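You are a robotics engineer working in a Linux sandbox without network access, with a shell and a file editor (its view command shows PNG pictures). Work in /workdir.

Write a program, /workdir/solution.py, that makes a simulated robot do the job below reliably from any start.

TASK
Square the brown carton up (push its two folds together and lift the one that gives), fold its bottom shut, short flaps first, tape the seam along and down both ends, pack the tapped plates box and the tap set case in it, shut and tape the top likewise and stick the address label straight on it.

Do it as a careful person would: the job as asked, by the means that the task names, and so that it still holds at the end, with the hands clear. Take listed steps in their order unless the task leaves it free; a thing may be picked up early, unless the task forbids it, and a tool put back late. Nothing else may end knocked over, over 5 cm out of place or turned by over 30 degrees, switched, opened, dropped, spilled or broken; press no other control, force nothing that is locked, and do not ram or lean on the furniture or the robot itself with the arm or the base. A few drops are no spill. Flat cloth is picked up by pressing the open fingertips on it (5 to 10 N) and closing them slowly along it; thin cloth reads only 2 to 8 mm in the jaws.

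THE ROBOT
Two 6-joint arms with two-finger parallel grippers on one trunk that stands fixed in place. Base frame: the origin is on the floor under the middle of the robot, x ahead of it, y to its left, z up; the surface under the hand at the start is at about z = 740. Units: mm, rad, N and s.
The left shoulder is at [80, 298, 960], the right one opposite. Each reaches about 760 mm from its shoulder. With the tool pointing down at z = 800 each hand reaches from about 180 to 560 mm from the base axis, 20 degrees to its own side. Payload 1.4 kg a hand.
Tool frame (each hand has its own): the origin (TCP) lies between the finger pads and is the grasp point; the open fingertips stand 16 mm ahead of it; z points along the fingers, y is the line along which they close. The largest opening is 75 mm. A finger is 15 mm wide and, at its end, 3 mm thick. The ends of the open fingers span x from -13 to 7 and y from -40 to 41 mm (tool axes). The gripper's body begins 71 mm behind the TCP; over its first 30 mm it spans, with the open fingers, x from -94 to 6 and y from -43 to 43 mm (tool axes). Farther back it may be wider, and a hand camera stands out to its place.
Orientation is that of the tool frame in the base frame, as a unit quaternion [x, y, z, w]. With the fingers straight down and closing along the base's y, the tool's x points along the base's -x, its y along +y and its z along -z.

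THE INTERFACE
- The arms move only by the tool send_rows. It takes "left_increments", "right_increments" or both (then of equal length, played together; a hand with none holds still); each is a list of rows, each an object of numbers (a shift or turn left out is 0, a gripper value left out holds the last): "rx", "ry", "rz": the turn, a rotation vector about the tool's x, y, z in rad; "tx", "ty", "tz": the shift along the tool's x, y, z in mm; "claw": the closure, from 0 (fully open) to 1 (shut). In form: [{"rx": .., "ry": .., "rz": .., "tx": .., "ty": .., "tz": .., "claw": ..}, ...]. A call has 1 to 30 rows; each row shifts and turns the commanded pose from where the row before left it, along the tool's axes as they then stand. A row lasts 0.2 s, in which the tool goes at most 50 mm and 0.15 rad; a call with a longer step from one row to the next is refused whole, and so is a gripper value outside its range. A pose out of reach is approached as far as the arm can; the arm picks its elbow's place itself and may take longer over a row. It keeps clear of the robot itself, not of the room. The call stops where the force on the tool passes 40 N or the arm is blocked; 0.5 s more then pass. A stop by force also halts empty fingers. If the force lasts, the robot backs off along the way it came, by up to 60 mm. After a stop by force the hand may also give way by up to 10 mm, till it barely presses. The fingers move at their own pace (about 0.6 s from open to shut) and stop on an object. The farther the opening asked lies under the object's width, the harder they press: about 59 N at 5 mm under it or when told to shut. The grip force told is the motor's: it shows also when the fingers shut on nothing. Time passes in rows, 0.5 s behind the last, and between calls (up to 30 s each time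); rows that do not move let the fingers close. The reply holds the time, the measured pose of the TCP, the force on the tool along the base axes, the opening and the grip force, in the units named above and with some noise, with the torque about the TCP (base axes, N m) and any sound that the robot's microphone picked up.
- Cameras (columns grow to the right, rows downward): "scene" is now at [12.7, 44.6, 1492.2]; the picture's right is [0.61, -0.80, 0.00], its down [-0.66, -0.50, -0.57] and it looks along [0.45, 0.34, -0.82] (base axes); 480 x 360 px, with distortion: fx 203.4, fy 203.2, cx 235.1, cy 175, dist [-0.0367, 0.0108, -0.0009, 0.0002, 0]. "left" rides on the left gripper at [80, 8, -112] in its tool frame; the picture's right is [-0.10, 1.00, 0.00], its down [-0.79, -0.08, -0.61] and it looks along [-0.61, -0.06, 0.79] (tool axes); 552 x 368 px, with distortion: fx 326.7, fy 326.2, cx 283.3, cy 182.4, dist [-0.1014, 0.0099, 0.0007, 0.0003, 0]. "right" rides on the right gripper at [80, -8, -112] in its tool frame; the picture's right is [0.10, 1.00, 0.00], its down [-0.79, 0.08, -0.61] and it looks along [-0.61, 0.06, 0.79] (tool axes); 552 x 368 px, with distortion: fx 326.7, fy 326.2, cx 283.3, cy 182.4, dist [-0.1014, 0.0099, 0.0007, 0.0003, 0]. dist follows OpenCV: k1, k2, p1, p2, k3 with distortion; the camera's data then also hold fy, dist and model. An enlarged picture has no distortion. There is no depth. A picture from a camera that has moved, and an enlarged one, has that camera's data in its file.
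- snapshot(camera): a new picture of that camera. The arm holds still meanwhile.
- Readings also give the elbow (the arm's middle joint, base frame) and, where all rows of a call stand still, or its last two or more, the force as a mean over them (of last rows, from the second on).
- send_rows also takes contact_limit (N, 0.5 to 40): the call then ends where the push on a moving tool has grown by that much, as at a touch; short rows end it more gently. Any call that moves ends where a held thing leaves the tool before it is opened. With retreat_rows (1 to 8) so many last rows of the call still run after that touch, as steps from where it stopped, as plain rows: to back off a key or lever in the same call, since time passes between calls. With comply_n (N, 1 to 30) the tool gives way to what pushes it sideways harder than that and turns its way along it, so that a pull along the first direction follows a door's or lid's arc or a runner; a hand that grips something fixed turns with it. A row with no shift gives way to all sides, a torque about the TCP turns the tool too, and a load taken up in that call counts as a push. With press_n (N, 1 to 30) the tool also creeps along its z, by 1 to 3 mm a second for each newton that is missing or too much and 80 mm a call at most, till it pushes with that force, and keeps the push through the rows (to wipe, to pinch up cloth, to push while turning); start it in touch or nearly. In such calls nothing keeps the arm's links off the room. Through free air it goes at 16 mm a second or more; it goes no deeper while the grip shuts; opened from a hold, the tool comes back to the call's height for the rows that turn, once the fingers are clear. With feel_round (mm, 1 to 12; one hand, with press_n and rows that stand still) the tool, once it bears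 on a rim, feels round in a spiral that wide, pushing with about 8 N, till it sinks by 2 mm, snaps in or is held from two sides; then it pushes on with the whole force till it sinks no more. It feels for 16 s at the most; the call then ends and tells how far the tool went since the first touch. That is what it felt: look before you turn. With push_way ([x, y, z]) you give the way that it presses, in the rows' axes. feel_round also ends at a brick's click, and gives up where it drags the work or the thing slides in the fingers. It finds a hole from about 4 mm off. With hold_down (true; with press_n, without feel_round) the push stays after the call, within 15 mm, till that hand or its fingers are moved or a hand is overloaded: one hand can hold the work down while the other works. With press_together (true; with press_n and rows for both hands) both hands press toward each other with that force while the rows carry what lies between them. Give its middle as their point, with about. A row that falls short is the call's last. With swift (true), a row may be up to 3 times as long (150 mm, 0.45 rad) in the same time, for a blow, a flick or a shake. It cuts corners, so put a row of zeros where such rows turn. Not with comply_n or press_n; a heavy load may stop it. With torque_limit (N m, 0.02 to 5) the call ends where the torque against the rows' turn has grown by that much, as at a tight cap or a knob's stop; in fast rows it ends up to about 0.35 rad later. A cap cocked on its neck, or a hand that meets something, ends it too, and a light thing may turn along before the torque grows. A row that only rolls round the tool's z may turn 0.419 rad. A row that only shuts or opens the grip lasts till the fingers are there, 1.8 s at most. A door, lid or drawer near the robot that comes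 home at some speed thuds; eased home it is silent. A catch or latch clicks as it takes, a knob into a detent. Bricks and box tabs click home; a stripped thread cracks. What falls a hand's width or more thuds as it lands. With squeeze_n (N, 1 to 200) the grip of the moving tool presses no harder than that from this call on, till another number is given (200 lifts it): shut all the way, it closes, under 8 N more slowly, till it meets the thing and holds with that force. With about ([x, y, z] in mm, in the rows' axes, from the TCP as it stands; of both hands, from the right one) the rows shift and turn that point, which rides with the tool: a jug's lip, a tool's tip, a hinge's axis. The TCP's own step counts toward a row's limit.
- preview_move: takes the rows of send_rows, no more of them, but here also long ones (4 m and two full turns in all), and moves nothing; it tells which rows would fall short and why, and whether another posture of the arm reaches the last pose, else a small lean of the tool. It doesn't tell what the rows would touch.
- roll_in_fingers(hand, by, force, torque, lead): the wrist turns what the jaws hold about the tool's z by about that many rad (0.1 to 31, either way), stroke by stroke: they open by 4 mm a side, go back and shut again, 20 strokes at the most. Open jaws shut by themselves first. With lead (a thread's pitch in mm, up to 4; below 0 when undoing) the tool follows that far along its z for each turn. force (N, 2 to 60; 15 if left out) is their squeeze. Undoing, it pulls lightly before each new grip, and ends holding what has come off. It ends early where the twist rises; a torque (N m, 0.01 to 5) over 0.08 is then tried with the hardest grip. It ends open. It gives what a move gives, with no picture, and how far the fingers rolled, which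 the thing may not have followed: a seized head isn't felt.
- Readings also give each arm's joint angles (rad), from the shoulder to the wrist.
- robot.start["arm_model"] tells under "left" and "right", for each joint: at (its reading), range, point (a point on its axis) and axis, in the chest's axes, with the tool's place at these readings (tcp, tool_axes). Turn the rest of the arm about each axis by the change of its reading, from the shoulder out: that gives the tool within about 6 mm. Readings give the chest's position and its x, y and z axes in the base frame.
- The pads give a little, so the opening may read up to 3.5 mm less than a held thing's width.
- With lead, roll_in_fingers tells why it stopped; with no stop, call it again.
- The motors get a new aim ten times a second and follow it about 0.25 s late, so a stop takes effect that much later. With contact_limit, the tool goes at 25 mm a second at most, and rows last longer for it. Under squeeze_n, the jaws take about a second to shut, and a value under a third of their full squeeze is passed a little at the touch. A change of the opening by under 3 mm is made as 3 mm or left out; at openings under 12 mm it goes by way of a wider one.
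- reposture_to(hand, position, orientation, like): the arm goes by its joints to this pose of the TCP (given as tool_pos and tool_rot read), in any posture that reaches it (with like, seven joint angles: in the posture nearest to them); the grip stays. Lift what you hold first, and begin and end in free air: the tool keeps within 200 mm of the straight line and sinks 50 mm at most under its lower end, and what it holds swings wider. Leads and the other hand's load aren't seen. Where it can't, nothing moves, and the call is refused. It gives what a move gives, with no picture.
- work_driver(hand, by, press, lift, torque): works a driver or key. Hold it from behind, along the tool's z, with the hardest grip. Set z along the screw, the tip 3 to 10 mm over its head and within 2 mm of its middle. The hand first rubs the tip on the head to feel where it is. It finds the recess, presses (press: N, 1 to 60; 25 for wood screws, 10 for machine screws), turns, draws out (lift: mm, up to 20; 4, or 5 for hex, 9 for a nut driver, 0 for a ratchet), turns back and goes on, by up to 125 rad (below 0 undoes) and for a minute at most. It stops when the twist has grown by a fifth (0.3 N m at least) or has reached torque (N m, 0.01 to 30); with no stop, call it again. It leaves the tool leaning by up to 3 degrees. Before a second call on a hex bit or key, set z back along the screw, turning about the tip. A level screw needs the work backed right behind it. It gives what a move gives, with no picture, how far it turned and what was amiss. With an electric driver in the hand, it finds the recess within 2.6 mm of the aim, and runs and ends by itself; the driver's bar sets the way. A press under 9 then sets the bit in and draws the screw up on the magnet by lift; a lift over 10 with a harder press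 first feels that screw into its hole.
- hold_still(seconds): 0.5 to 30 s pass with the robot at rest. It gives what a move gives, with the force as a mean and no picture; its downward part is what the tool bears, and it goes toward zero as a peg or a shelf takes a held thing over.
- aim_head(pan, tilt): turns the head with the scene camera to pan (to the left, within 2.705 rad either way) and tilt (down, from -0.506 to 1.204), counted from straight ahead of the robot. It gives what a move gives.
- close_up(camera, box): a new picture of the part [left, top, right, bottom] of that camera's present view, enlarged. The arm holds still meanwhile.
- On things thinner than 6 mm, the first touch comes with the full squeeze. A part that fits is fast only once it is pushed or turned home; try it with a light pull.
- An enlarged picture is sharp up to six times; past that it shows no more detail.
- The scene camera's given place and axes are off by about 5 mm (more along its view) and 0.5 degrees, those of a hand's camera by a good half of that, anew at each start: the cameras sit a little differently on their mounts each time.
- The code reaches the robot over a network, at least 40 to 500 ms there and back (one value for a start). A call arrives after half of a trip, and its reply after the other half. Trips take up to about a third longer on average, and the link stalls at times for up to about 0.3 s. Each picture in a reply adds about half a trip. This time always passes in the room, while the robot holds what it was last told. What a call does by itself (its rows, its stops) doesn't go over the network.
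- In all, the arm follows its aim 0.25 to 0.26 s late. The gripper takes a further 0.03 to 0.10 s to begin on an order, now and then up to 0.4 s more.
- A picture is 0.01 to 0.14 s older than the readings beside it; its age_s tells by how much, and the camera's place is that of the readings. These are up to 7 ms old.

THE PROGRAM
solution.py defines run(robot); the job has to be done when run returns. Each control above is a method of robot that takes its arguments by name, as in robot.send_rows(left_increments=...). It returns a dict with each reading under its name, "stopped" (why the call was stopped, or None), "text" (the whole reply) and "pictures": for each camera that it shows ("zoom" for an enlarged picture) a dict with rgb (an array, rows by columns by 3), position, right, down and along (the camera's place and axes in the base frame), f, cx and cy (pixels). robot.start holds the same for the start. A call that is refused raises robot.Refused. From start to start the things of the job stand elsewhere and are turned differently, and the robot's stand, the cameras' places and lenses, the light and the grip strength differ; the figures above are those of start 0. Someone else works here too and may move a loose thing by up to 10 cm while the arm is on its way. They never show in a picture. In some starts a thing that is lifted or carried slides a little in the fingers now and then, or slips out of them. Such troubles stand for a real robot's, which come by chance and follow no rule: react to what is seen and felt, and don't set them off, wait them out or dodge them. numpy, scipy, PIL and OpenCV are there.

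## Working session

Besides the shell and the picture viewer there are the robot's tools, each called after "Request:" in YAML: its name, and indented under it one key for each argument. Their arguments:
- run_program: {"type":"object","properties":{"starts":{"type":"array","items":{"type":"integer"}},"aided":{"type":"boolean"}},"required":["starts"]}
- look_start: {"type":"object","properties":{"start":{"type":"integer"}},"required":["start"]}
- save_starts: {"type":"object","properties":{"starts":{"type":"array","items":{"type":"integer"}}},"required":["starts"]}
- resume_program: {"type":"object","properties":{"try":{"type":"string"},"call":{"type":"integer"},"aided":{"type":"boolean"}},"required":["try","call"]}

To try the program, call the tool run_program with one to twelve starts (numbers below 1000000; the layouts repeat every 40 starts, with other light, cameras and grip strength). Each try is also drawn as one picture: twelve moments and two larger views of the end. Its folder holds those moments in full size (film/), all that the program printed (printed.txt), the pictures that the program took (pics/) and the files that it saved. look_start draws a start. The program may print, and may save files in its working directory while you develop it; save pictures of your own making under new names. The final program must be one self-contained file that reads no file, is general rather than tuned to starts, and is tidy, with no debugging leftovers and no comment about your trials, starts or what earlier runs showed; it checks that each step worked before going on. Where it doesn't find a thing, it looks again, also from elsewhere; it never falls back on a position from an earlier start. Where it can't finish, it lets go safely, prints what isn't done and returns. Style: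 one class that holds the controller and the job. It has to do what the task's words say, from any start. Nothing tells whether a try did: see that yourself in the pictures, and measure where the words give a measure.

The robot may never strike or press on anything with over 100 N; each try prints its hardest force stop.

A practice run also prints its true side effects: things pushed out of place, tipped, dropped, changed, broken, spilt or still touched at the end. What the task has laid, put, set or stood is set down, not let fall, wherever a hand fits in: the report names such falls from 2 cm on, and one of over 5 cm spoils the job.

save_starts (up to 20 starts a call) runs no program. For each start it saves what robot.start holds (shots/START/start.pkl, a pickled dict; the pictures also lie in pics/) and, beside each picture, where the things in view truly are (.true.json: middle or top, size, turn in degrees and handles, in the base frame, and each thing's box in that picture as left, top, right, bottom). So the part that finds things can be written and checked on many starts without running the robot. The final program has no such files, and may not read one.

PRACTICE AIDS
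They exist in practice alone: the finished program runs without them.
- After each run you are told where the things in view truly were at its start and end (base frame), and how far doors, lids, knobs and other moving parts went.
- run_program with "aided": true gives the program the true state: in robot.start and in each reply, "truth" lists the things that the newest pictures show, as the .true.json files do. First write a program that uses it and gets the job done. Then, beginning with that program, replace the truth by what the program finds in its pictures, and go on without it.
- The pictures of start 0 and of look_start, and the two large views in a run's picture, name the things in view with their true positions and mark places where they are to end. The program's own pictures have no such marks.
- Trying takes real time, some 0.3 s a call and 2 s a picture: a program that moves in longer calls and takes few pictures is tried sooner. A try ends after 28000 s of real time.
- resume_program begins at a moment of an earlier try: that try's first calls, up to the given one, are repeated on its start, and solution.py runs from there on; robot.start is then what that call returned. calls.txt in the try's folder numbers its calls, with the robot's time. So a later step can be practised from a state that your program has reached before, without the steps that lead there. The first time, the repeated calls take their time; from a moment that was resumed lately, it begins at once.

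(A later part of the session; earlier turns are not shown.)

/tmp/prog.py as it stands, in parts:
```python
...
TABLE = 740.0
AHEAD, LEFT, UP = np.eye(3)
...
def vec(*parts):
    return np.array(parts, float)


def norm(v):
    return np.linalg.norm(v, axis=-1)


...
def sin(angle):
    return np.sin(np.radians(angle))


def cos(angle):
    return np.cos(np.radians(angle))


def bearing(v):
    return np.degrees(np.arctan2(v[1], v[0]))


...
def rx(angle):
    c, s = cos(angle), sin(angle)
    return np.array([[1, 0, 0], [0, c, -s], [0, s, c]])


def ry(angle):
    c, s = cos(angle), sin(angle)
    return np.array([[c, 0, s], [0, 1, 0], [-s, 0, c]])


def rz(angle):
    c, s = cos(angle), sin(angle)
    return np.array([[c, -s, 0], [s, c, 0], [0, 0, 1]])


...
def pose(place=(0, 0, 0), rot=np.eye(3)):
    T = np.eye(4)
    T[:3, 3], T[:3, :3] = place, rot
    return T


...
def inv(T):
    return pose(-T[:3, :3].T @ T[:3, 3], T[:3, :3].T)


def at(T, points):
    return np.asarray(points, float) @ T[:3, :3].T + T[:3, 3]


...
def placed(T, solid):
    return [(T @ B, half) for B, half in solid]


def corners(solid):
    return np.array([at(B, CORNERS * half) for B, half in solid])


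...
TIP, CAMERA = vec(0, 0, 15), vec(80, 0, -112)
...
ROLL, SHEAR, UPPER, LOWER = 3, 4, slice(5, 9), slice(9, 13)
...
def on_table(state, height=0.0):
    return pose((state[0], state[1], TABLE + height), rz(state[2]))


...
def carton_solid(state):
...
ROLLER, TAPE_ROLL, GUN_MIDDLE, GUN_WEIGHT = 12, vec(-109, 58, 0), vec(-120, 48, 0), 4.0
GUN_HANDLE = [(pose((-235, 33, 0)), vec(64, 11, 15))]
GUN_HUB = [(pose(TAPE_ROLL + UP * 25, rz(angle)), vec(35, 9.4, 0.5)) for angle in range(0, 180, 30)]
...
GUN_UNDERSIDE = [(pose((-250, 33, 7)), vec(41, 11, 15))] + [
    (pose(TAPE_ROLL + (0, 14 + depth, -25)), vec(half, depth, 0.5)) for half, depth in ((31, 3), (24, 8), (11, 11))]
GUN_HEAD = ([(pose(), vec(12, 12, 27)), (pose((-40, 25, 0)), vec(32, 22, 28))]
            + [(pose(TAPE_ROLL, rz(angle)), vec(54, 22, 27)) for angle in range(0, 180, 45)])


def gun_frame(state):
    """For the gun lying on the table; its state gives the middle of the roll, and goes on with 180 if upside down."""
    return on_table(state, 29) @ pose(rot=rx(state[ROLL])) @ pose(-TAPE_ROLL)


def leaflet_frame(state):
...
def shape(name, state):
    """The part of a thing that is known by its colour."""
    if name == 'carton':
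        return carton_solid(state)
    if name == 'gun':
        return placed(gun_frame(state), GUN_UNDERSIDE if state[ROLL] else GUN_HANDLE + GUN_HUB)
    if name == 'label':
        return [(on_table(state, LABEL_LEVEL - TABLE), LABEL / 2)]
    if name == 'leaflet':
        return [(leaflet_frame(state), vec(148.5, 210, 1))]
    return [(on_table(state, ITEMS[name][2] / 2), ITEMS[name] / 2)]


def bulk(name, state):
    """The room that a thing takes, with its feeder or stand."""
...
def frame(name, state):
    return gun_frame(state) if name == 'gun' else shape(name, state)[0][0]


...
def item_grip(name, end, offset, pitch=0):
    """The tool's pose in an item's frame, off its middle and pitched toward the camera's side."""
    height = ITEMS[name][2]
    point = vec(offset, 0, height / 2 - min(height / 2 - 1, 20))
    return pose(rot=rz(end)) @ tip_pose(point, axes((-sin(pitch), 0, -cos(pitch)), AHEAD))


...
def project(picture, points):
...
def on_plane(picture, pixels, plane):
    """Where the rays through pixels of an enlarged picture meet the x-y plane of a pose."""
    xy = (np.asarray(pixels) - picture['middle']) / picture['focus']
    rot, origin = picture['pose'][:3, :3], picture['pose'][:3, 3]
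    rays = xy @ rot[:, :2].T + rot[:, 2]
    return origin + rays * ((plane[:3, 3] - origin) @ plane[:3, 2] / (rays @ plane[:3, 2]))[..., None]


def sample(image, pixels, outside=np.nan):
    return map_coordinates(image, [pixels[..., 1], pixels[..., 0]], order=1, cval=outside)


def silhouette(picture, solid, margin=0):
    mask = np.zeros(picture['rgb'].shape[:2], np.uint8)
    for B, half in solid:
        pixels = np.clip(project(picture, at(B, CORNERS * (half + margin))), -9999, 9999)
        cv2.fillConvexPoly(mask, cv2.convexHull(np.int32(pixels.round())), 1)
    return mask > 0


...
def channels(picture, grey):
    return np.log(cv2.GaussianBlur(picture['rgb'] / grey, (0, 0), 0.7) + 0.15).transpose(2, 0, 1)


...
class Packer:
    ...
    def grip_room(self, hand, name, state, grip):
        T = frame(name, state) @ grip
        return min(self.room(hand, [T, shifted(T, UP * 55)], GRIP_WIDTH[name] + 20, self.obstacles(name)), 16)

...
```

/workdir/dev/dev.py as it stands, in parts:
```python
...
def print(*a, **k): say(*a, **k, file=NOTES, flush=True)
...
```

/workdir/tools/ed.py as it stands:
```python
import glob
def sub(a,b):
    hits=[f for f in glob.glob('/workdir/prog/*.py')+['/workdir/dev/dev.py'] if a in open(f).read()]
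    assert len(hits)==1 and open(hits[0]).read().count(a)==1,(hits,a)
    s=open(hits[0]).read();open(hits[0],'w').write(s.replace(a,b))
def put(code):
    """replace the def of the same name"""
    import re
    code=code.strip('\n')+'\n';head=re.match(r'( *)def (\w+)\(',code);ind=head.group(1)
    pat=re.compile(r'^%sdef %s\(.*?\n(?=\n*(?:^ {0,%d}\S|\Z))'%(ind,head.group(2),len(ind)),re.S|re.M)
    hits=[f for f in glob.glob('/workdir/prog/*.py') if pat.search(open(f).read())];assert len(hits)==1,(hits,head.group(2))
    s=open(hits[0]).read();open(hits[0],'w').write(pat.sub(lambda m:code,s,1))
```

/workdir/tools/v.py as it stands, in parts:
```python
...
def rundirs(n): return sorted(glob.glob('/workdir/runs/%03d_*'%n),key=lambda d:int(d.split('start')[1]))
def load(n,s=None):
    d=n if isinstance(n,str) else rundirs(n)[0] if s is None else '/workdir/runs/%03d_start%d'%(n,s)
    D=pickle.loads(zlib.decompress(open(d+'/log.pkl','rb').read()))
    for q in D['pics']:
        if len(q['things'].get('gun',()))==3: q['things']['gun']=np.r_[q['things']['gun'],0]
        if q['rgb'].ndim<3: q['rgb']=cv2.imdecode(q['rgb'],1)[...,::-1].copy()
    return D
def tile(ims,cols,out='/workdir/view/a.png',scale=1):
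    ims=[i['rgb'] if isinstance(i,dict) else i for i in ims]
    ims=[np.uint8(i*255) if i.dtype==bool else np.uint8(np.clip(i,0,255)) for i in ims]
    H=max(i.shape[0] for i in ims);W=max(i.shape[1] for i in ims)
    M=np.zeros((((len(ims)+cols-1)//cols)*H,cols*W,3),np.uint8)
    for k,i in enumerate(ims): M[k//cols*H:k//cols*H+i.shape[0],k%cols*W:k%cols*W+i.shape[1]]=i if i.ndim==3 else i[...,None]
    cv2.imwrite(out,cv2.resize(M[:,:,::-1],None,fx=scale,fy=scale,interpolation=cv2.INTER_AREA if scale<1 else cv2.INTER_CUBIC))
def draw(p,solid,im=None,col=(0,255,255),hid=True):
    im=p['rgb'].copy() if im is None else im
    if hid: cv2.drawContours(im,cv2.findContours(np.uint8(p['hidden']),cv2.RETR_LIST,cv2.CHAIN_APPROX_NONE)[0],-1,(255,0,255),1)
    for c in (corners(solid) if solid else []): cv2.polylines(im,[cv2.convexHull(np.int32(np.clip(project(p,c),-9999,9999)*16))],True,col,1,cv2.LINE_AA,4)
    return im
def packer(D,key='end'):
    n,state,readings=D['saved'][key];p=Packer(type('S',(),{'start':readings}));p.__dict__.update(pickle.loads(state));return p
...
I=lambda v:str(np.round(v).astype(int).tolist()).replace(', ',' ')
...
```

View /workdir/view/a.png

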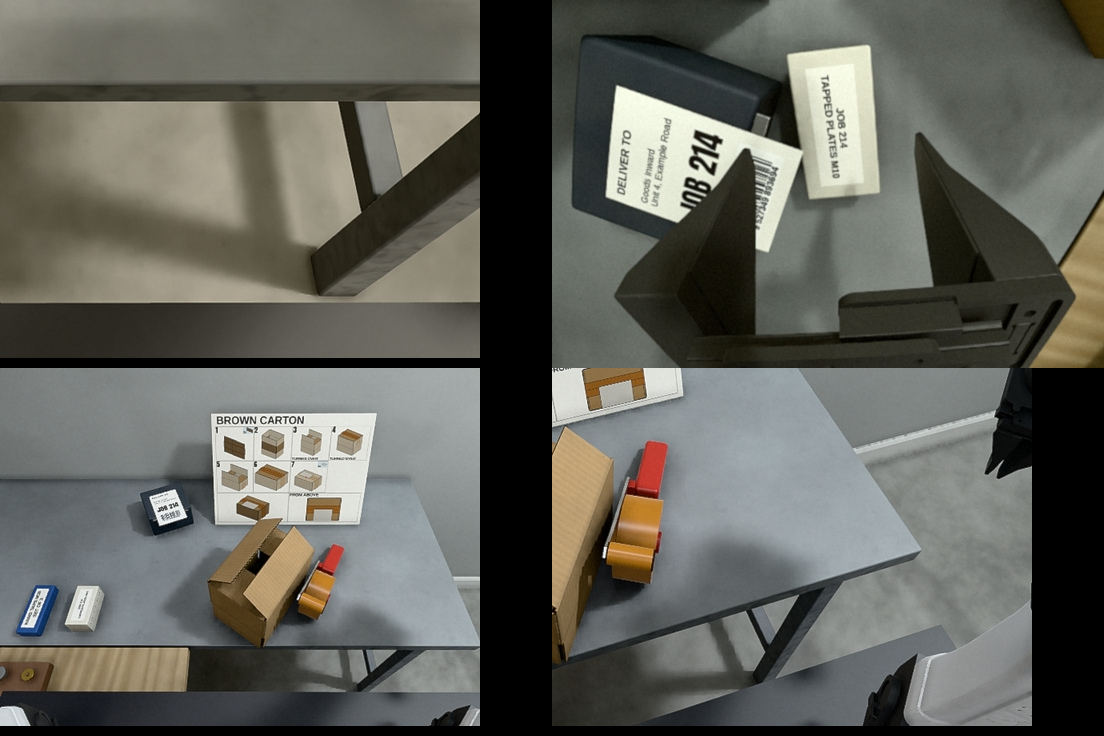

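```bash
cd /workdir; cat > tools/slips.py <<'E'
exec(open('/workdir/tools/v.py').read())
for d in sorted(glob.glob('/workdir/runs/*')):
    if int(d.split('/')[-1][:3])<int(sys.argv[1]) or not os.path.exists(d+'/notes.txt') or 'held thing' not in open(d+'/notes.txt').read(): continue
    try: D=pickle.loads(zlib.decompress(open(d+'/log.pkl','rb').read()))
    except Exception: print(d,'no log',[l[:70] for l in open(d+'/notes.txt') if 'held thing' in l and '#' in l]);continue
    G=D['log']
    for i,l in enumerate(G):
        if 'held thing' in str(l['stopped']):
            h=L if 'left hand' in l['stopped'] else R;tip=at(l['tool'][h],TIP)
            c=[t for x in G[max(i-2,0):i] for t in x.get('truth') or [] if t['name'] in('red tape gun','tap set case','tapped plates box','address label','brown carton')]
            n=min(c,key=lambda t:norm(t['centre']-at(G[i-1]['tool'][h],TIP)))['name'] if c else None
            e=[t for x in G[i:i+20] for t in x.get('truth') or [] if t['name']==n]
            print(d[14:],i+1+D['offset'],'t%d'%l['time_s'],l['who'][-3:-1],n and n[:7],I(tip),'->',e and (I(e[-1]['centre']),e[-1].get('yaw'),e[-1].get('tilt')))
E
python3 tools/slips.py 60; cat exp/drop.py; cat prog/20_vision.py
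```

```text
/workdir/runs/074_start3 no log ["  #149 ['park', 'put', 'travel'] stopped in row 22 (left hand): the he", "  #412 ['run_tape', 'stand_clear', 'travel'] stopped in row 21 (right "]
/workdir/runs/075_start3 no log ["  #148 ['park', 'put', 'travel'] stopped in row 5 (left hand): the hel"]
/workdir/runs/077_start3 no log ["  #321 ['tape', 'run_tape', 'travel'] stopped in row 5 (right hand): t"]
/workdir/runs/078_start8 no log ["  #163 ['park', 'pick', 'move'] stopped in row 3 (left hand): the held", "  #186 ['park', 'put', 'travel'] stopped in row 5 (left hand): the hel", "  #469 ['pack', 'pick', 'move'] stopped in row 2 (left hand): the held"]
/workdir/runs/079_start12 no log ["  #350 ['tape', 'run_tape', 'travel'] stopped in row 7 (right hand): t", "  #557 ['tape', 'run_tape', 'travel'] stopped in row 20 (right hand): "]
/workdir/runs/080_start12 no log ["  #160 ['park', 'put', 'travel'] stopped in row 5 (left hand): the hel"]
/workdir/runs/080_start18 no log ["  #455 ['pack', 'approach', 'travel'] stopped in row 1 (left hand): th"]
/workdir/runs/081_start42 no log ["  #398 ['tape', 'run_tape', 'travel'] stopped in row 12 (right hand): "]
/workdir/runs/084_start49 no log ["  #419 ['park', 'put', 'travel'] stopped in row 26 (left hand): the he"]
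087_start57 552 t1083 ['tape', 'run_tape'] red tap [408 -510 870] -> ('[409 -452 770]', 51.0, 1)
090_start22 420 t804 ['pack', 'approach'] tap set [521 342 938] -> ('[599 490 754]', -23.0, 0)
090_start24 558 t866 ['pack', 'approach'] tap set [521 233 877] -> ('[573 290 754]', 104.0, 0)
090_start25 159 t222 ['park', 'pick'] tap set [576 153 793] -> ('[572 142 754]', 63.0, 0)
095_start65 348 t576 ['run_tape', 'approach'] red tap [374 -447 801] -> ('[379 -415 769]', 58.0, 0)
095_start69 488 t834 ['pack', 'approach'] tapped  [489 328 914] -> ('[469 381 762]', -13.0, 0)
096_start80 451 t940 ['pack', 'approach'] tap set [427 314 979] -> ('[437 345 754]', -166.0, 0)
096_start84 165 t284 ['park', 'put'] tap set [408 311 834] -> ('[436 260 754]', 13.0, 0)
096_start84 504 t1072 ['pack', 'approach'] tap set [350 540 798] -> ('[359 546 754]', 2.0, 0)
096_start84 526 t1108 ['pack', 'approach'] tap set [281 569 857] -> ('[316 558 754]', 19.0, 0)
096_start86 149 t251 ['park', 'put'] tapped  [352 453 811] -> ('[322 419 762]', -13.0, 0)
096_start87 145 t191 ['park', 'put'] tapped  [383 287 809] -> ('[385 287 762]', -44.0, 0)
097_start100 380 t631 ['tape', 'run_tape'] red tap [522 -283 1017] -> ('[424 -191 789]', 152.0, 90)
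097_start101 151 t263 ['park', 'put'] tapped  [363 421 806] -> ('[361 388 762]', -7.0, 0)
097_start95 483 t863 ['pack', 'pick'] tap set [516 314 798] -> ('[521 302 754]', -92.0, 0)
097_start97 498 t844 ['pack', 'approach'] tapped  [482 118 988] -> ('[536 185 762]', 111.0, 0)

DROPS=[]
_call=Dev.call
def call(self,control,**a):
    r=_call(self,control,**a)
    if DROPS and control=='send_rows' and LOG[-1]['who'][-len(DROPS[0][1]):]==DROPS[0][1]:
        DROPS[0][2]-=1
        if DROPS[0][2]==0:
            h=DROPS.pop(0)[0]
            _call(self,'send_rows',**{h+'_increments':[{'claw':0}]*6})
            print('dropped',[(t['centre'],t['yaw'],t['tilt']) for t in LOG[-1].get('truth') or [] if 'gun' in t['name']])
            r=dict(r,text='');self.pending=h
    return r
Dev.call=call
def play(self,*a,**k):
    Packer.play(self,*a,**k)
    h=self.__dict__.pop('pending',None)
    if h: del self.held[h];raise RuntimeError('dropped on purpose')
Dev.play=play


# Pictures

def project(picture, points):
    local = at(inv(picture['pose']), points)
    xy = local[..., :2] / np.maximum(local[..., 2:], 1)
    r2 = np.minimum((xy ** 2).sum(-1, keepdims=True), 2.5)
    k1, k2, p1, p2 = picture['dist'][:4]
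    bent = xy * (1 + r2 * (k1 + r2 * k2) + 2 * xy @ [[p2], [p1]]) + r2 * vec(p2, p1)
    return picture['middle'] + picture['focus'] * bent


def on_plane(picture, pixels, plane):
    """Where the rays through pixels of an enlarged picture meet the x-y plane of a pose."""
    xy = (np.asarray(pixels) - picture['middle']) / picture['focus']
    rot, origin = picture['pose'][:3, :3], picture['pose'][:3, 3]
    rays = xy @ rot[:, :2].T + rot[:, 2]
    return origin + rays * ((plane[:3, 3] - origin) @ plane[:3, 2] / (rays @ plane[:3, 2]))[..., None]


def sample(image, pixels, outside=np.nan):
    return map_coordinates(image, [pixels[..., 1], pixels[..., 0]], order=1, cval=outside)


def silhouette(picture, solid, margin=0):
    mask = np.zeros(picture['rgb'].shape[:2], np.uint8)
    for B, half in solid:
        pixels = np.clip(project(picture, at(B, CORNERS * (half + margin))), -9999, 9999)
        cv2.fillConvexPoly(mask, cv2.convexHull(np.int32(pixels.round())), 1)
    return mask > 0


def border(mask):
    return mask & ~binary_erosion(mask)


def discs(picture, balls, margin):
    mask = np.zeros(picture['rgb'].shape[:2], np.uint8)
    radii = (balls[:, 3] + margin) * picture['focus'][0] / np.maximum(at(inv(picture['pose']), balls[:, :3])[:, 2], 200)
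    for middle, radius in zip(project(picture, balls[:, :3]).astype(int).tolist(), radii):
        cv2.circle(mask, middle, int(radius), 1, -1)
    return mask > 0


def table_colour(picture):
    """The colour that grey has in this light."""
    pixels = picture['rgb'][silhouette(picture, [(pose((520, 50, TABLE)), vec(220, 520, 1))])] + 1.0
    return pixels[np.argsort(pixels[:, 0] / pixels[:, 2])][len(pixels) // 10:len(pixels) // 2].mean(0)


def table_edge(picture):
    """The x of the table's near edge, where it turns dark along a line; or of the picture's end, if it is nearer."""
    grid = np.stack(np.meshgrid(np.arange(200, 420, 2), np.arange(-440, 500, 20), TABLE), -1)[:, :, 0]
    light = sample(np.log(picture['rgb'][..., 2] + 15.0), project(picture, grid))
    steps = np.percentile(np.nan_to_num(light[:, 4:] - light[:, :-4]), 70, axis=0)
    return grid[0, :-4, 0][steps > 0.38].max(initial=200)


def channels(picture, grey):
    return np.log(cv2.GaussianBlur(picture['rgb'] / grey, (0, 0), 0.7) + 0.15).transpose(2, 0, 1)


def colour_mask(picture, name, grey):
    red, green, blue = channels(picture, grey)
    mask = {'carton': (red - blue > 0.34) & (red - green > 0.13) & (red - green < 0.65), 'gun': red - green > 0.65,
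            'tap set case': blue - red > 0.22}[name]
    return binary_opening(binary_fill_holes(mask & ~picture['hidden']), iterations=2)


def tape_shows(picture, grey, points, across):
    """Whether all the points are of a deeper orange than the card on both sides of them."""
    red, green, _ = channels(picture, grey)
    tape, card = (np.median([sample(red - green, project(picture, points + across * side)) for side in sides], 0)
                  for sides in ((-12, -6, 0, 6, 12), (-52, -46, -40, 40, 46, 52)))
    return np.all(tape - card > 0.045)


def spread(points, states):
    """Points of a thing at the origin, carried to each of many states."""
    x, y, yaw = states.T.reshape(3, -1, *[1] * (points.ndim - 1))
    flat = (points[..., 0] + 1j * points[..., 1]) * np.exp(1j * np.radians(yaw)) + x + 1j * y
    return np.stack(np.broadcast_arrays(flat.real, flat.imag, points[..., 2]), -1)


def search(score, middle, span, step, radius):
    """The x, y and yaw within a span round the middle that score best, from coarse to fine; and that score."""
    scale = vec(1, 1, np.degrees(1 / radius))
    ranges = [np.linspace(m - s, m + s, 1 + int(np.ceil(2 * s / d))) for m, s, d in zip(middle, span, step * scale)]
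    states = np.stack(np.meshgrid(*ranges), -1).reshape(-1, 3)
    while True:
        scores = np.concatenate([score(states[first:first + 4000], step) for first in range(0, len(states), 4000)])
        states = states[np.argsort(-scores)[:30]]
        if step < 0.6:
            return states[0], scores.max()
        step /= 2
        states = (states[:, None] + np.array(list(np.ndindex(3, 3, 3))) * step * scale - step * scale).reshape(-1, 3)
        states = np.unique(states.round(3), axis=0)


def find_bright(picture, box, middle, span):
    """Where the outline of a box, given at the origin, is brighter inside than outside; and how well, up to 1."""
    B, half = box
    image = np.where(picture['hidden'], np.nan, cv2.GaussianBlur(np.log(picture['rgb'].mean(-1) + 15), (0, 0), 0.8))
    normals = np.array([AHEAD, LEFT, -AHEAD, -LEFT])[:, None]
    pixel = norm(vec(*middle[:2], TABLE) - picture['pose'][:3, 3]) / picture['focus'][0]

    def score(states, step):
        rim = normals + np.roll(normals, 1, 0) * np.linspace(-0.85, 0.85, 4 if step > 8 else 12)[:, None]
        contrast, band = 0, max(0.8 * step, pixel, half.max() / 35)
        for level in (UP, -UP)[:1 + int(half[2] > 5)]:
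            inner, outer = (spread(at(B, (rim + level) * half + normals * side * band), states) for side in (-1, 1))
            seen = level[2] > 0 or ((outer - inner) * (picture['pose'][:3, 3] - inner)).sum(-1) > 0
            contrast += seen * (sample(image, project(picture, inner)) - sample(image, project(picture, outer)))
        sides = np.nan_to_num(contrast / (abs(contrast) + 0.08), nan=0.2).mean(-1)
        return 0.7 * sides.mean(-1) + 0.3 * sides.min(-1)

    return search(score, middle, span, 11, norm(half))


def shading_fit(picture, plates):
    """How much of the light and shade on a carton its plates explain, up to 1."""
    rows, columns = np.argwhere(silhouette(picture, plates) & ~picture['hidden'])[::7].T
    if len(rows) < 50:
        return 0
    depths = [np.where(silhouette(picture, [(B, half)])[rows, columns],
                       norm(on_plane(picture, np.c_[columns, rows], B @ pose(rot=ry(90))) - picture['pose'][:3, 3]), np.inf)
              for B, half in plates]
    plate, light = np.argmin(depths, 0), np.log(picture['rgb'][rows, columns].mean(1) + 20)
    means = np.bincount(plate, light) / np.maximum(np.bincount(plate), 1)
    return 1 - (light - means[plate]).var() / light.var()


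def find_coloured(picture, mask, solid, middle, span):
    """About where a solid, given at the origin, lies within a mask."""
    points = balls_of(solid, 25)[:, :3]
    points = np.random.default_rng(0).permutation(points)[:120]
    image = cv2.GaussianBlur(np.where(picture['hidden'], 0.3, mask), (0, 0), 2)

    def score(states, step):
        return sample(image, project(picture, spread(points, states)), 0.3).mean(-1)

    return search(score, middle, span, 20, norm(points[:, :2]).max())[0]


def fit_outline(picture, mask, solid_of, state, freedom):
    """The state near a given one whose solid has the mask's outline; and how well they agree, up to 1."""
    pixel = norm(vec(*state[:2], TABLE) - picture['pose'][:3, 3]) / picture['focus'][0]
    unseen = np.pad(binary_dilation(picture['hidden'], iterations=2)[2:-2, 2:-2], 2, constant_values=True)
    outside = distance_transform_edt(~(mask | unseen))
    rim = np.argwhere(border(mask) & ~unseen & silhouette(picture, solid_of(state), 35))[:, ::-1]
    rim = rim[::1 + len(rim) // 300]
    free = np.flatnonzero(freedom)
    shares = np.linspace(0, 1, 4)[:, None, None, None]

    def changed(change):
        return state + np.bincount(free, change * freedom[free], len(state))

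    def misfit(change):
        pixels = project(picture, corners(solid_of(changed(change))))
        depths = []
        for box in pixels:
            hull = box[cv2.convexHull(np.float32(box), returnPoints=False)[:, 0]]
            normals = (np.roll(hull, -1, 0) - hull)[:, ::-1] * (1, -1)
            depths.append(((rim @ normals.T - (hull * normals).sum(1)) / (norm(normals) + 1e-9)).max(1))
        edges = pixels[:, EDGES[:, 0]] * shares + pixels[:, EDGES[:, 1]] * (1 - shares)
        beyond = np.maximum(sample(outside, edges, 0).ravel() - 0.5, 0)
        return np.r_[(np.min(depths, 0) + 0.5) * pixel, 0.5 * beyond * pixel, 3 * change]

    change = np.zeros(len(free))
    for loss in ('soft_l1', 'cauchy'):
        change = least_squares(misfit, change, loss=loss, f_scale=2, xtol=1e-3, ftol=1e-4, max_nfev=25).x
    solid = solid_of(changed(change))
    model = silhouette(picture, solid) & ~unseen
    spilt = mask & silhouette(picture, solid, 35) & ~binary_fill_holes(silhouette(picture, solid, 2)) & ~unseen
    outline = border(binary_fill_holes(silhouette(picture, solid))) & ~unseen
    met = (distance_transform_edt(~border(mask))[outline] * pixel < 4).sum() / max(outline.sum(), 20)
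    return changed(change), (met + (model & mask).sum() / max((model | spilt).sum(), 50)) / 2


def matches(reference, picture, plane, half, pitch, reach):
    """Points of a printed plane as the reference shows them, and their pixels in another picture."""
    patch, border = 12, 12 + reach
    corner = -half[:2] - (border + patch) * pitch
    grid = np.stack(np.meshgrid(*[np.arange(c, -c, pitch) for c in corner], 0), -1)[:, :, 0]
    flats = [sample(np.log(np.float32(p['rgb'][..., 2]) + 15), project(p, at(plane, grid)), 5)
             for p in (reference, picture)]
    known, seen = (cv2.GaussianBlur(flat, (0, 0), 1.3) - cv2.GaussianBlur(flat, (0, 0), 5) for flat in flats)
    inside = np.pad(np.ones(np.subtract(known.shape, 2 * (border + patch)), np.uint8), border + patch)
    features = cv2.goodFeaturesToTrack(known, 120, 0.02, 12, mask=inside, blockSize=9)
    pairs = []
    for x, y in [] if features is None else features[:, 0].astype(int):
        likeness = cv2.matchTemplate(seen[y - border:y + border + 1, x - border:x + border + 1],
                                     known[y - patch:y + patch + 1, x - patch:x + patch + 1], cv2.TM_CCOEFF_NORMED)
        _, best, _, (i, j) = cv2.minMaxLoc(likeness)
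        if best > (0.85 if pitch < 2 else 0.6) and 0 < min(i, j) and max(i, j) < 2 * reach:
            before, after = likeness[(j, j - 1), (i - 1, i)], likeness[(j, j + 1), (i + 1, i)]
            peak = vec(i, j) - reach + (before - after) / (2 * (before + after - 2 * best) - 1e-9)
            pairs.append([(x, y), peak + (x, y)])
    pairs = np.reshape(pairs, (-1, 2, 2))
    if len(pairs) > 8:
        pairs = pairs[cv2.findHomography(pairs[:, 0], pairs[:, 1], cv2.RANSAC, 2)[1].ravel() > 0]
    points = at(plane, np.pad(corner + pairs * pitch, ((0, 0), (0, 0), (0, 1))))
    return points[:, 0], project(picture, points[:, 1])


def sighting(sheet, picture, rounds):
    """Pixels of a printed sheet (picture, plane, half sizes), and the same in a hand's picture."""
    reference, plane, half = sheet

    def moved(change):
        return dict(picture, pose=picture['pose'] @ nudge(change))

    for pitch, reach in rounds:
        points, pixels = matches(reference, picture, plane, half, pitch, reach)
        if len(points) < 5:
            return None
        picture = moved(least_squares(lambda change: np.r_[(project(moved(change), points) - pixels).ravel(),
                                                           change / 3], np.zeros(6)).x)
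    return project(reference, points), pixels


def fingertips(pictures):
    """Pixels of the open fingers' tips, from pictures of one hand that have their pose in its frame."""
    steady = np.percentile([picture['rgb'].mean(-1) for picture in pictures], 70, axis=0)
    tips = []
    for x, y in project(pictures[0], OPEN_TIPS).astype(int) - 25:
        window = steady[y:y + 60, x:x + 50]
        rows, columns = np.nonzero(binary_opening(window < (np.percentile(window, 3) + np.median(window)) / 2))
        tips.append((x + columns[rows < rows.min() + 3].mean(), y + rows.min() - 0.5))
    return np.array(tips)


# How far things usually are from where they are read: six joints, or a shift and a turn.
USUAL_ERRORS = {'scene camera': (5, 5, 8, 0.5, 0.5, 0.5), 'leaflet': (0, 0, 20, 5, 5, 0),
                **{hand + ' base': (4, 4, 4, 1, 1, 0) for hand in SIDE},
                **{hand + ' joints': (1, 1, 1, 3, 3, 3) for hand in SIDE},
                **{hand + ' camera': (2, 2, 3, 0.3, 0.3, 0.3) for hand in SIDE}}
PLAY = np.radians([0.05, 0.05, 0.05, 0.2, 0.2, 0.35])


def stand(hand, errors):
    return pose(base(hand)) @ nudge(errors[hand + ' base']) @ pose(-base(hand))


def true_tool(hand, q, errors):
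    """The pose of the tool at the motors' readings q."""
    return stand(hand, errors) @ fk(hand, q + np.radians(errors[hand + ' joints']) - sag(hand, q))


def adjustment(sheets, views):
    """The errors of the arms and of the cameras' mounts under which all views of the sheets agree."""
    pictures = {hand: [view['picture'] for view in views if view['hand'] == hand] for hand in SIDE}
    if min(map(len, pictures.values())) < 3:
        raise RuntimeError("the hands' cameras do not see the leaflet")
    tips = {hand: fingertips(pictures[hand]) for hand in SIDE}

    def errors_of(shares):
        return dict(zip(USUAL_ERRORS, shares.reshape(-1, 6) * list(USUAL_ERRORS.values())))

    def miss(view, errors, played=0):
        hand, picture = view['hand'], view['picture']
        camera = true_tool(hand, view['joints'] + played, errors) @ picture['pose'] @ nudge(errors[hand + ' camera'])
        misses = []
        for name, (there, here) in view['seen'].items():
            reference, plane, _ = sheets[name]
            points = on_plane(dict(reference, pose=reference['given'] @ nudge(errors['scene camera'])), there,
                              plane @ nudge(errors.get(name, np.zeros(6))))
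            misses.append((project(dict(picture, pose=camera), points) - here) * 9 / np.sqrt(len(here) + 30))
        return np.concatenate(misses, None)

    def misfit(shares):
        errors = errors_of(shares)
        misses = [project(dict(first, pose=first['pose'] @ nudge(errors[hand + ' camera'])), OPEN_TIPS) - tips[hand]
                  for hand, (first, *_) in pictures.items()]
        for view, effect in zip(views, effects):
            whole = miss(view, errors)
            played = np.linalg.solve(effect @ effect.T + np.eye(6), effect @ whole)
            misses += [whole - played @ effect, played]
        misses = np.concatenate(misses, None)
        return np.r_[misses / (1 + misses ** 2) ** 0.25, shares]

    shares = np.zeros(6 * len(USUAL_ERRORS))
    for _ in range(2):
        guess = errors_of(shares)
        effects = [[miss(view, guess, step) for step in np.diag(PLAY)] - miss(view, guess) for view in views]
        fit = least_squares(misfit, shares, ftol=1e-2)
        shares = fit.x
    if fit.cost > 40 * len(views):
        raise RuntimeError('the cameras do not agree')
    return errors_of(shares)


# Where each thing is sought (middle and span of x, y and yaw), and the things that look like it.
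SOUGHT = {'leaflet': (vec(610, -50, 0), (130, 250, 14), ()),
          'label': (vec(560, 150, 0), (210, 300, 70), ('leaflet',)),
          'gun': (vec(480, -290, 100, 0), (240, 230, 180), ()),
          'carton': (np.r_[420, -70, 15, form(90, 88)], (170, 220, 85), ('gun',)),
          'tap set case': (vec(450, 200, 0), (230, 500, 90), ('label',)),
          'tapped plates box': (vec(450, 200, 0), (230, 500, 90), ('leaflet', 'label', 'tap set case'))}
```

```bash
cd /workdir; sed -n 70,140p dev/dev.py; cat > /tmp/a.py <<'E'
exec(open('/workdir/tools/v.py').read())
D2=load(97,100)
print([t for t in D2['log'][385]['truth'] if 'gun' in t['name']])
print([t for t in D2['log'][366]['truth'] if 'gun' in t['name']],[q for q in D2['pics'] if q['n']<366][-1]['things'].get('gun'))
Q=[q for q in D2['pics'] if 380<q['n']<=422]
q=[q for q in Q if len(q.get('spots',[]))>2][-1]
print(on_plane(q,[(367,184),(255,0)],pose(UP*TABLE)))
g=[t for t in D2['log'][385]['truth'] if 'gun' in t['name']][0]
ims=[]
for roll,pitch,h in ((90,-6.5,82),(-90,-15,55)):
    M=rz(g['yaw'])@ry(pitch)@rx(roll);F=pose(np.r_[g['handles'][0][:2],0],M)@pose((235,-33,0));F[2,3]+=TABLE+h-at(F,TAPE_ROLL)[2]
    print(roll,at(F,(-235,33,0)),corners(placed(F,GUN_HANDLE+GUN_HEAD))[...,2].min(1))
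    ims.append(draw(q,placed(F,GUN_HANDLE+GUN_HEAD))[40:260,10:190])
tile([q['rgb'][40:260,10:190]]+ims,3,scale=2)
E
python3 /tmp/a.py
```

```text
def run(robot):
    p = Dev.__new__(Dev)
    if RESUME:
        state, readings = pickle.loads(zlib.decompress(base64.b64decode(RESUME)))
        p.__init__(type('Start', (), {'start': {**readings, **robot.start}}))
        p.__dict__.update(pickle.loads(state), robot=robot)
    else:
        p.__init__(robot)
    if RESUME and p.pan is None: p.pan = 0
    if len(p.things.get('gun', ())) == 3: p.things['gun'] = np.r_[p.things['gun'], 0]
    if p.gun_home is not None and len(p.gun_home) == 3: p.gun_home = np.r_[p.gun_home, 0]
    if RESUME and p.misleading is None: p.misleading, p.edge = p.drawings, 290
    TRUTH.update(p.__dict__.pop('truth', {}))
    note_truth(robot.start)
    t0 = time.process_time()
    try:
        experiment(p)
    except Exception as e:
        say(*['%s:%d' % (f.name, f.lineno) for f in traceback.extract_tb(e.__traceback__)[1:]], repr(e)[:300])
    finally:
        p.checkpoint('end')
        try:
            blind(p)
        except Exception:
            pass
        print('calls', len(LOG), 'pics', len(PICS), 'cpu %.0f' % (time.process_time() - t0))
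        for q in PICS:
            q['rgb'] = cv2.imencode('.jpg', np.uint8(q['rgb'][..., ::-1]), [1, 96, cv2.IMWRITE_JPEG_SAMPLING_FACTOR, cv2.IMWRITE_JPEG_SAMPLING_FACTOR_444])[1]
        open('log.pkl', 'wb').write(zlib.compress(pickle.dumps(dict(log=LOG, saved=SAVED, pics=PICS, offset=OFFSET)), 1))


def tstate(name):
    T = TRUTH
    try:
        if name == 'carton':
            a, b = (vec(*T[k]['centre']) for k in ('brown carton', 'back wall'))
            return vec(*((a + b) / 2)[:2], T['brown carton']['yaw'] + 90)
        if name == 'gun':
            g = T['red tape gun']
            return vec(*(g['handles'][0] + rz(g['yaw']) @ vec(131, 24, 0))[:2], g['yaw'])
        t = T['address label' if name == 'label' else name]
        return vec(*t['centre'][:2], t['yaw'] + 90 * (name == 'label'))
    except KeyError:
        return np.full(3, np.nan)


def errors(p):
    for name in list(p.things)[1:]:
        e = p.things[name][:3] - tstate(name)
        print(name[:6], np.r_[e[:2], wrapped(e[2], 180)], end=' ')
    print()


def blind(p):
    p.picture('scene', [120, 90, 400, 300])
    for h in SIDE:
        if h not in p.held and 1 < p.opening(h) < 5: p.grip(h, 40)
        p.travel(h, fk(h, vec(0.75 * SIDE[h], -0.3, 1.2, -0.3, 0, 0)))
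    p.call('aim_head', pan=0, tilt=-0.5); p.picture('scene')


def tlabel():
    t = TRUTH.get('address label')
    return t and '%s yaw %s tilt %s z %s%s' % (t['centre'], t['yaw'], t['tilt'], t['foot_top_z'], ' STALE' * (t['n'] != len(LOG)))


def troll():
    """Angle of the carton's axis (top to bottom) over the level, from whichever parts are in view."""
    fresh = lambda k: TRUTH.get(k, {}).get('n') == len(LOG)
    for w in ('back', 'left', 'right', 'front'):
        ks = [k for k in (w + ' bottom flap', w + ' wall', w + ' top flap') if fresh(k) and ('wall' in k or abs(TRUTH[k]['now']) < 8)]
[{'name': 'red tape gun', 'centre': [424.0, -191.0, 789.0], 'size': [307.0, 125.0, 58.0], 'yaw': 152.0, 'tilt': 90, 'foot_top_z': [676.0, 903.0], 'handles': [[506.0, -235.0, 772.0]]}]
[{'name': 'red tape gun', 'centre': [379.0, -412.0, 769.0], 'size': [307.0, 125.0, 58.0], 'yaw': 49.0, 'tilt': 0, 'foot_top_z': [740.0, 798.0], 'handles': [[331.0, -494.0, 769.0]]}] [ 510.6 -362.3   15.3    0. ]
[[ 292.5 -540.1  740. ]
 [ 650.5 -554.6  740. ]]
90 [ 506.  -235.   782.9] [764.7 763.4 771.5 794.  766.  765.9 771.2]
-90 [ 506.  -235.   786.5] [759.3 864.5 815.2 759.8 748.9 737.1 737.2]
```

View /workdir/view/a.png

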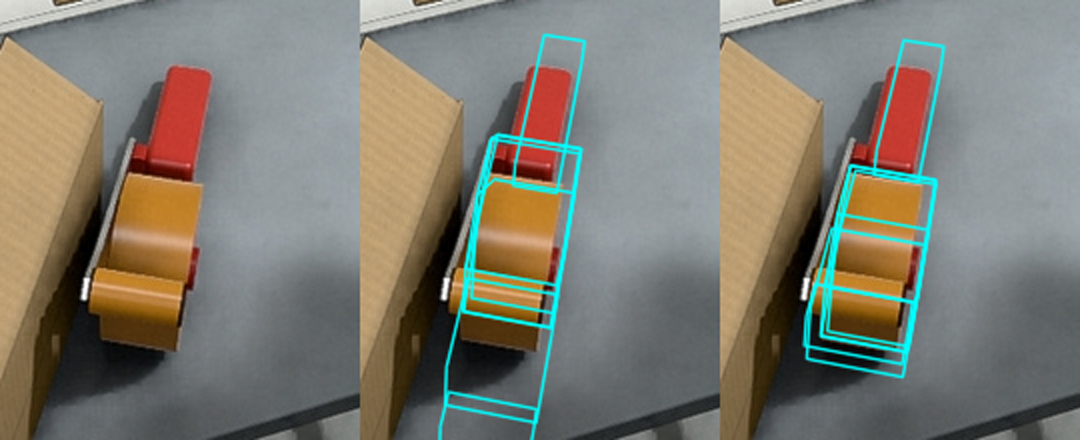

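```bash
cd /workdir; cat > /tmp/a.py <<'E'
exec(open('/workdir/tools/v.py').read())
out={}
for run in (95,96,97):
  for d in rundirs(run):
    D=pickle.loads(zlib.decompress(open(d+'/log.pkl','rb').read()));G=D['log'];p=packer(D,1)
    for q in D['pics']:
        l=G[q['n']-1]
        if q['camera']=='scene' or 'still_there' not in l['who'] or 'spots' not in q or G[q['n']]['who'][-2:]!=['pick','move']: continue
        name,state=q['spots'][0][:2];h=q['camera'];p.things=q['things'];p.held={}
        if name=='gun':
            g=inv(frame(name,state))@G[q['n']+1]['aim'][h];r=p.grip_room(h,name,state,g)
        else: r=max(p.grip_room(h,name,state,item_grip(name,e,o,pi)) for o in(0,20,-20) for pi in(0,15,-15,30) for e in(0,180))
        out.setdefault((name,bool(G[q['n']]['stopped'])),[]).append(round(r))
for k,v in out.items(): print(k,len(v),sorted(v)[:14])
D=load(97,97);q=[q for q in D['pics'] if q['n']==516][0]
tile([draw(q,bulk('label',q['things']['label'])+shape('tapped plates box',q['spots'][0][1]))],1,scale=1.3)
print([t for t in D['log'][515]['truth'] if 'feeder' in t['name']])
E
python3 /tmp/a.py
```

```text
('tapped plates box', False) 67 [16, 16, 16, 16, 16, 16, 16, 16, 16, 16, 16, 16, 16, 16]
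('gun', False) 131 [16, 16, 16, 16, 16, 16, 16, 16, 16, 16, 16, 16, 16, 16]
('tap set case', False) 61 [3, 5, 9, 13, 13, 16, 16, 16, 16, 16, 16, 16, 16, 16]
('tapped plates box', True) 5 [1, 1, 1, 1, 1]
[{'name': 'label feeder', 'centre': [638.0, 225.0, 777.0], 'size': [120.0, 118.0, 75.0], 'yaw': -96.0, 'tilt': 0, 'foot_top_z': [740.0, 815.0]}]
```

View /workdir/view/a.png

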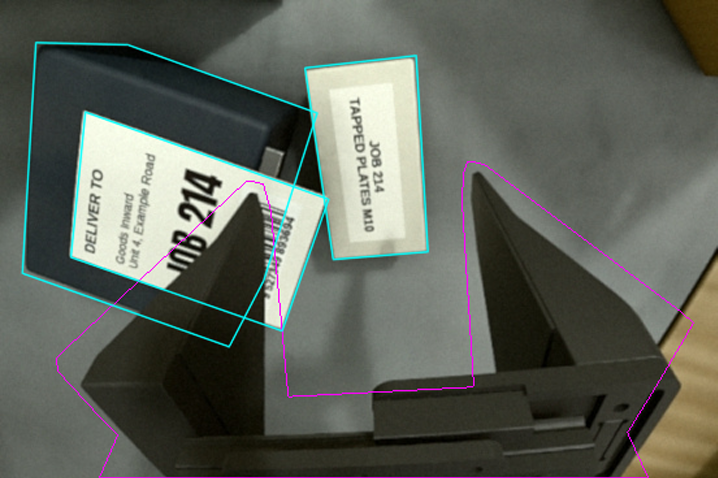

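```bash
cd /workdir; cp -r prog dev/prog_097; cat > /tmp/e.py <<'E'
exec(open('tools/ed.py').read())
sub('''            + [(pose(TAPE_ROLL, rz(angle)), vec(54, 22, 27)) for angle in range(0, 180, 45)])
''','''            + [(pose(TAPE_ROLL, rz(angle)), vec(54, 22, 27)) for angle in range(0, 180, 45)])
# By its roll about its length: how far the resting gun's nose is turned up, and how high the tape roll's middle is.
GUN_RESTS = {0: (0, 29), 180: (0, 29), 90: (6.5, 57), -90: (21.5, 55)}
''')
put('''def gun_frame(state):
    """For the gun on the table; its state gives the middle of the tape roll, and goes on with its roll."""
    nose, height = GUN_RESTS[state[ROLL]]
    return on_table(state, height) @ pose(rot=ry(-nose) @ rx(state[ROLL])) @ pose(-TAPE_ROLL)
''')
sub('''        return placed(gun_frame(state), GUN_UNDERSIDE if state[ROLL] else GUN_HANDLE + GUN_HUB)
''','''        red = {0: GUN_HANDLE + GUN_HUB, 180: GUN_UNDERSIDE}
        return placed(gun_frame(state), red.get(state[ROLL], GUN_HANDLE + GUN_HEAD[1:]))
''')
sub('''GUN_HEAD = ([(pose(), vec(12, 12, 27)), (pose((-40, 25, 0)), vec(32, 22, 28))]''','''GUN_HEAD = ([(pose((-40, 25, 0)), vec(32, 22, 28)), (pose(), vec(12, 12, 27))]''')
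E
python3 /tmp/e.py; cat > /tmp/a.py <<'E'
exec(open('/workdir/tools/v.py').read())
for d in rundirs(97)+rundirs(96)[:6]:
    D=load(d);p=packer(D,1);o=[]
    q=[q for q in D['pics'] if q['camera']=='scene' and q['n']<=D['saved'][1][0] and q.get('spots') and q['spots'][-1][0]=='gun'][-1];F=gun_frame(p.things['gun'])
    r,g,b=channels(q,p.grey);A=np.arange(0,360,10);eye=bearing((at(inv(F),q['pose'][:3,3])-TAPE_ROLL))
    ring=lambda A,R_,z:at(F,TAPE_ROLL+np.c_[R_*cos(A),R_*sin(A),0*A+z])
    for pts in (ring(A,47,24),ring(eye+np.arange(-50,51,5),55,0),at(F,[(x,33,15) for x in range(-280,-190,10)])): o.append(np.nanpercentile(sample(r-b,project(q,pts)),(10,50)))
    q=[q for q in D['pics'] if q['camera']=='scene' and q['n']<=D['saved'][4][0] and q.get('spots') and q['spots'][-1][0]=='carton'][-1];r,g,b=channels(q,p.grey)
    o.append(np.percentile((r-b)[silhouette(q,carton_solid(packer(D,4).things['carton']))],(50,95)))
    print(d[-3:],*[I(x*100) for x in o])
E
python3 /tmp/a.py 2>/dev/null
```

```text
t91 [147 154] [159 166] [125 128] [87 120]
t92 [142 149] [152 161] [106 113] [85 117]
t93 [133 140] [135 146] [105 111] [75 100]
t94 [138 143] [143 156] [109 113] [73 102]
t95 [130 137] [143 153] [93 100] [84 116]
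t96 [150 158] [151 161] [118 122] [89 119]
t97 [135 141] [141 146] [103 110] [80 106]
t98 [146 155] [148 157] [106 112] [107 131]
t99 [149 155] [154 163] [126 127] [83 114]
100 [123 129] [131 141] [93 99] [79 103]
101 [143 150] [152 158] [119 121] [78 109]
102 [144 151] [151 157] [106 114] [95 120]
t80 [146 154] [150 161] [126 129] [78 111]
t81 [128 135] [151 161] [112 116] [75 105]
t82 [128 133] [132 144] [102 105] [72 100]
t83 [136 143] [149 162] [103 109] [85 113]
t84 [150 158] [161 170] [134 137] [95 128]
t85 [117 125] [131 138] [88 94] [75 104]
```

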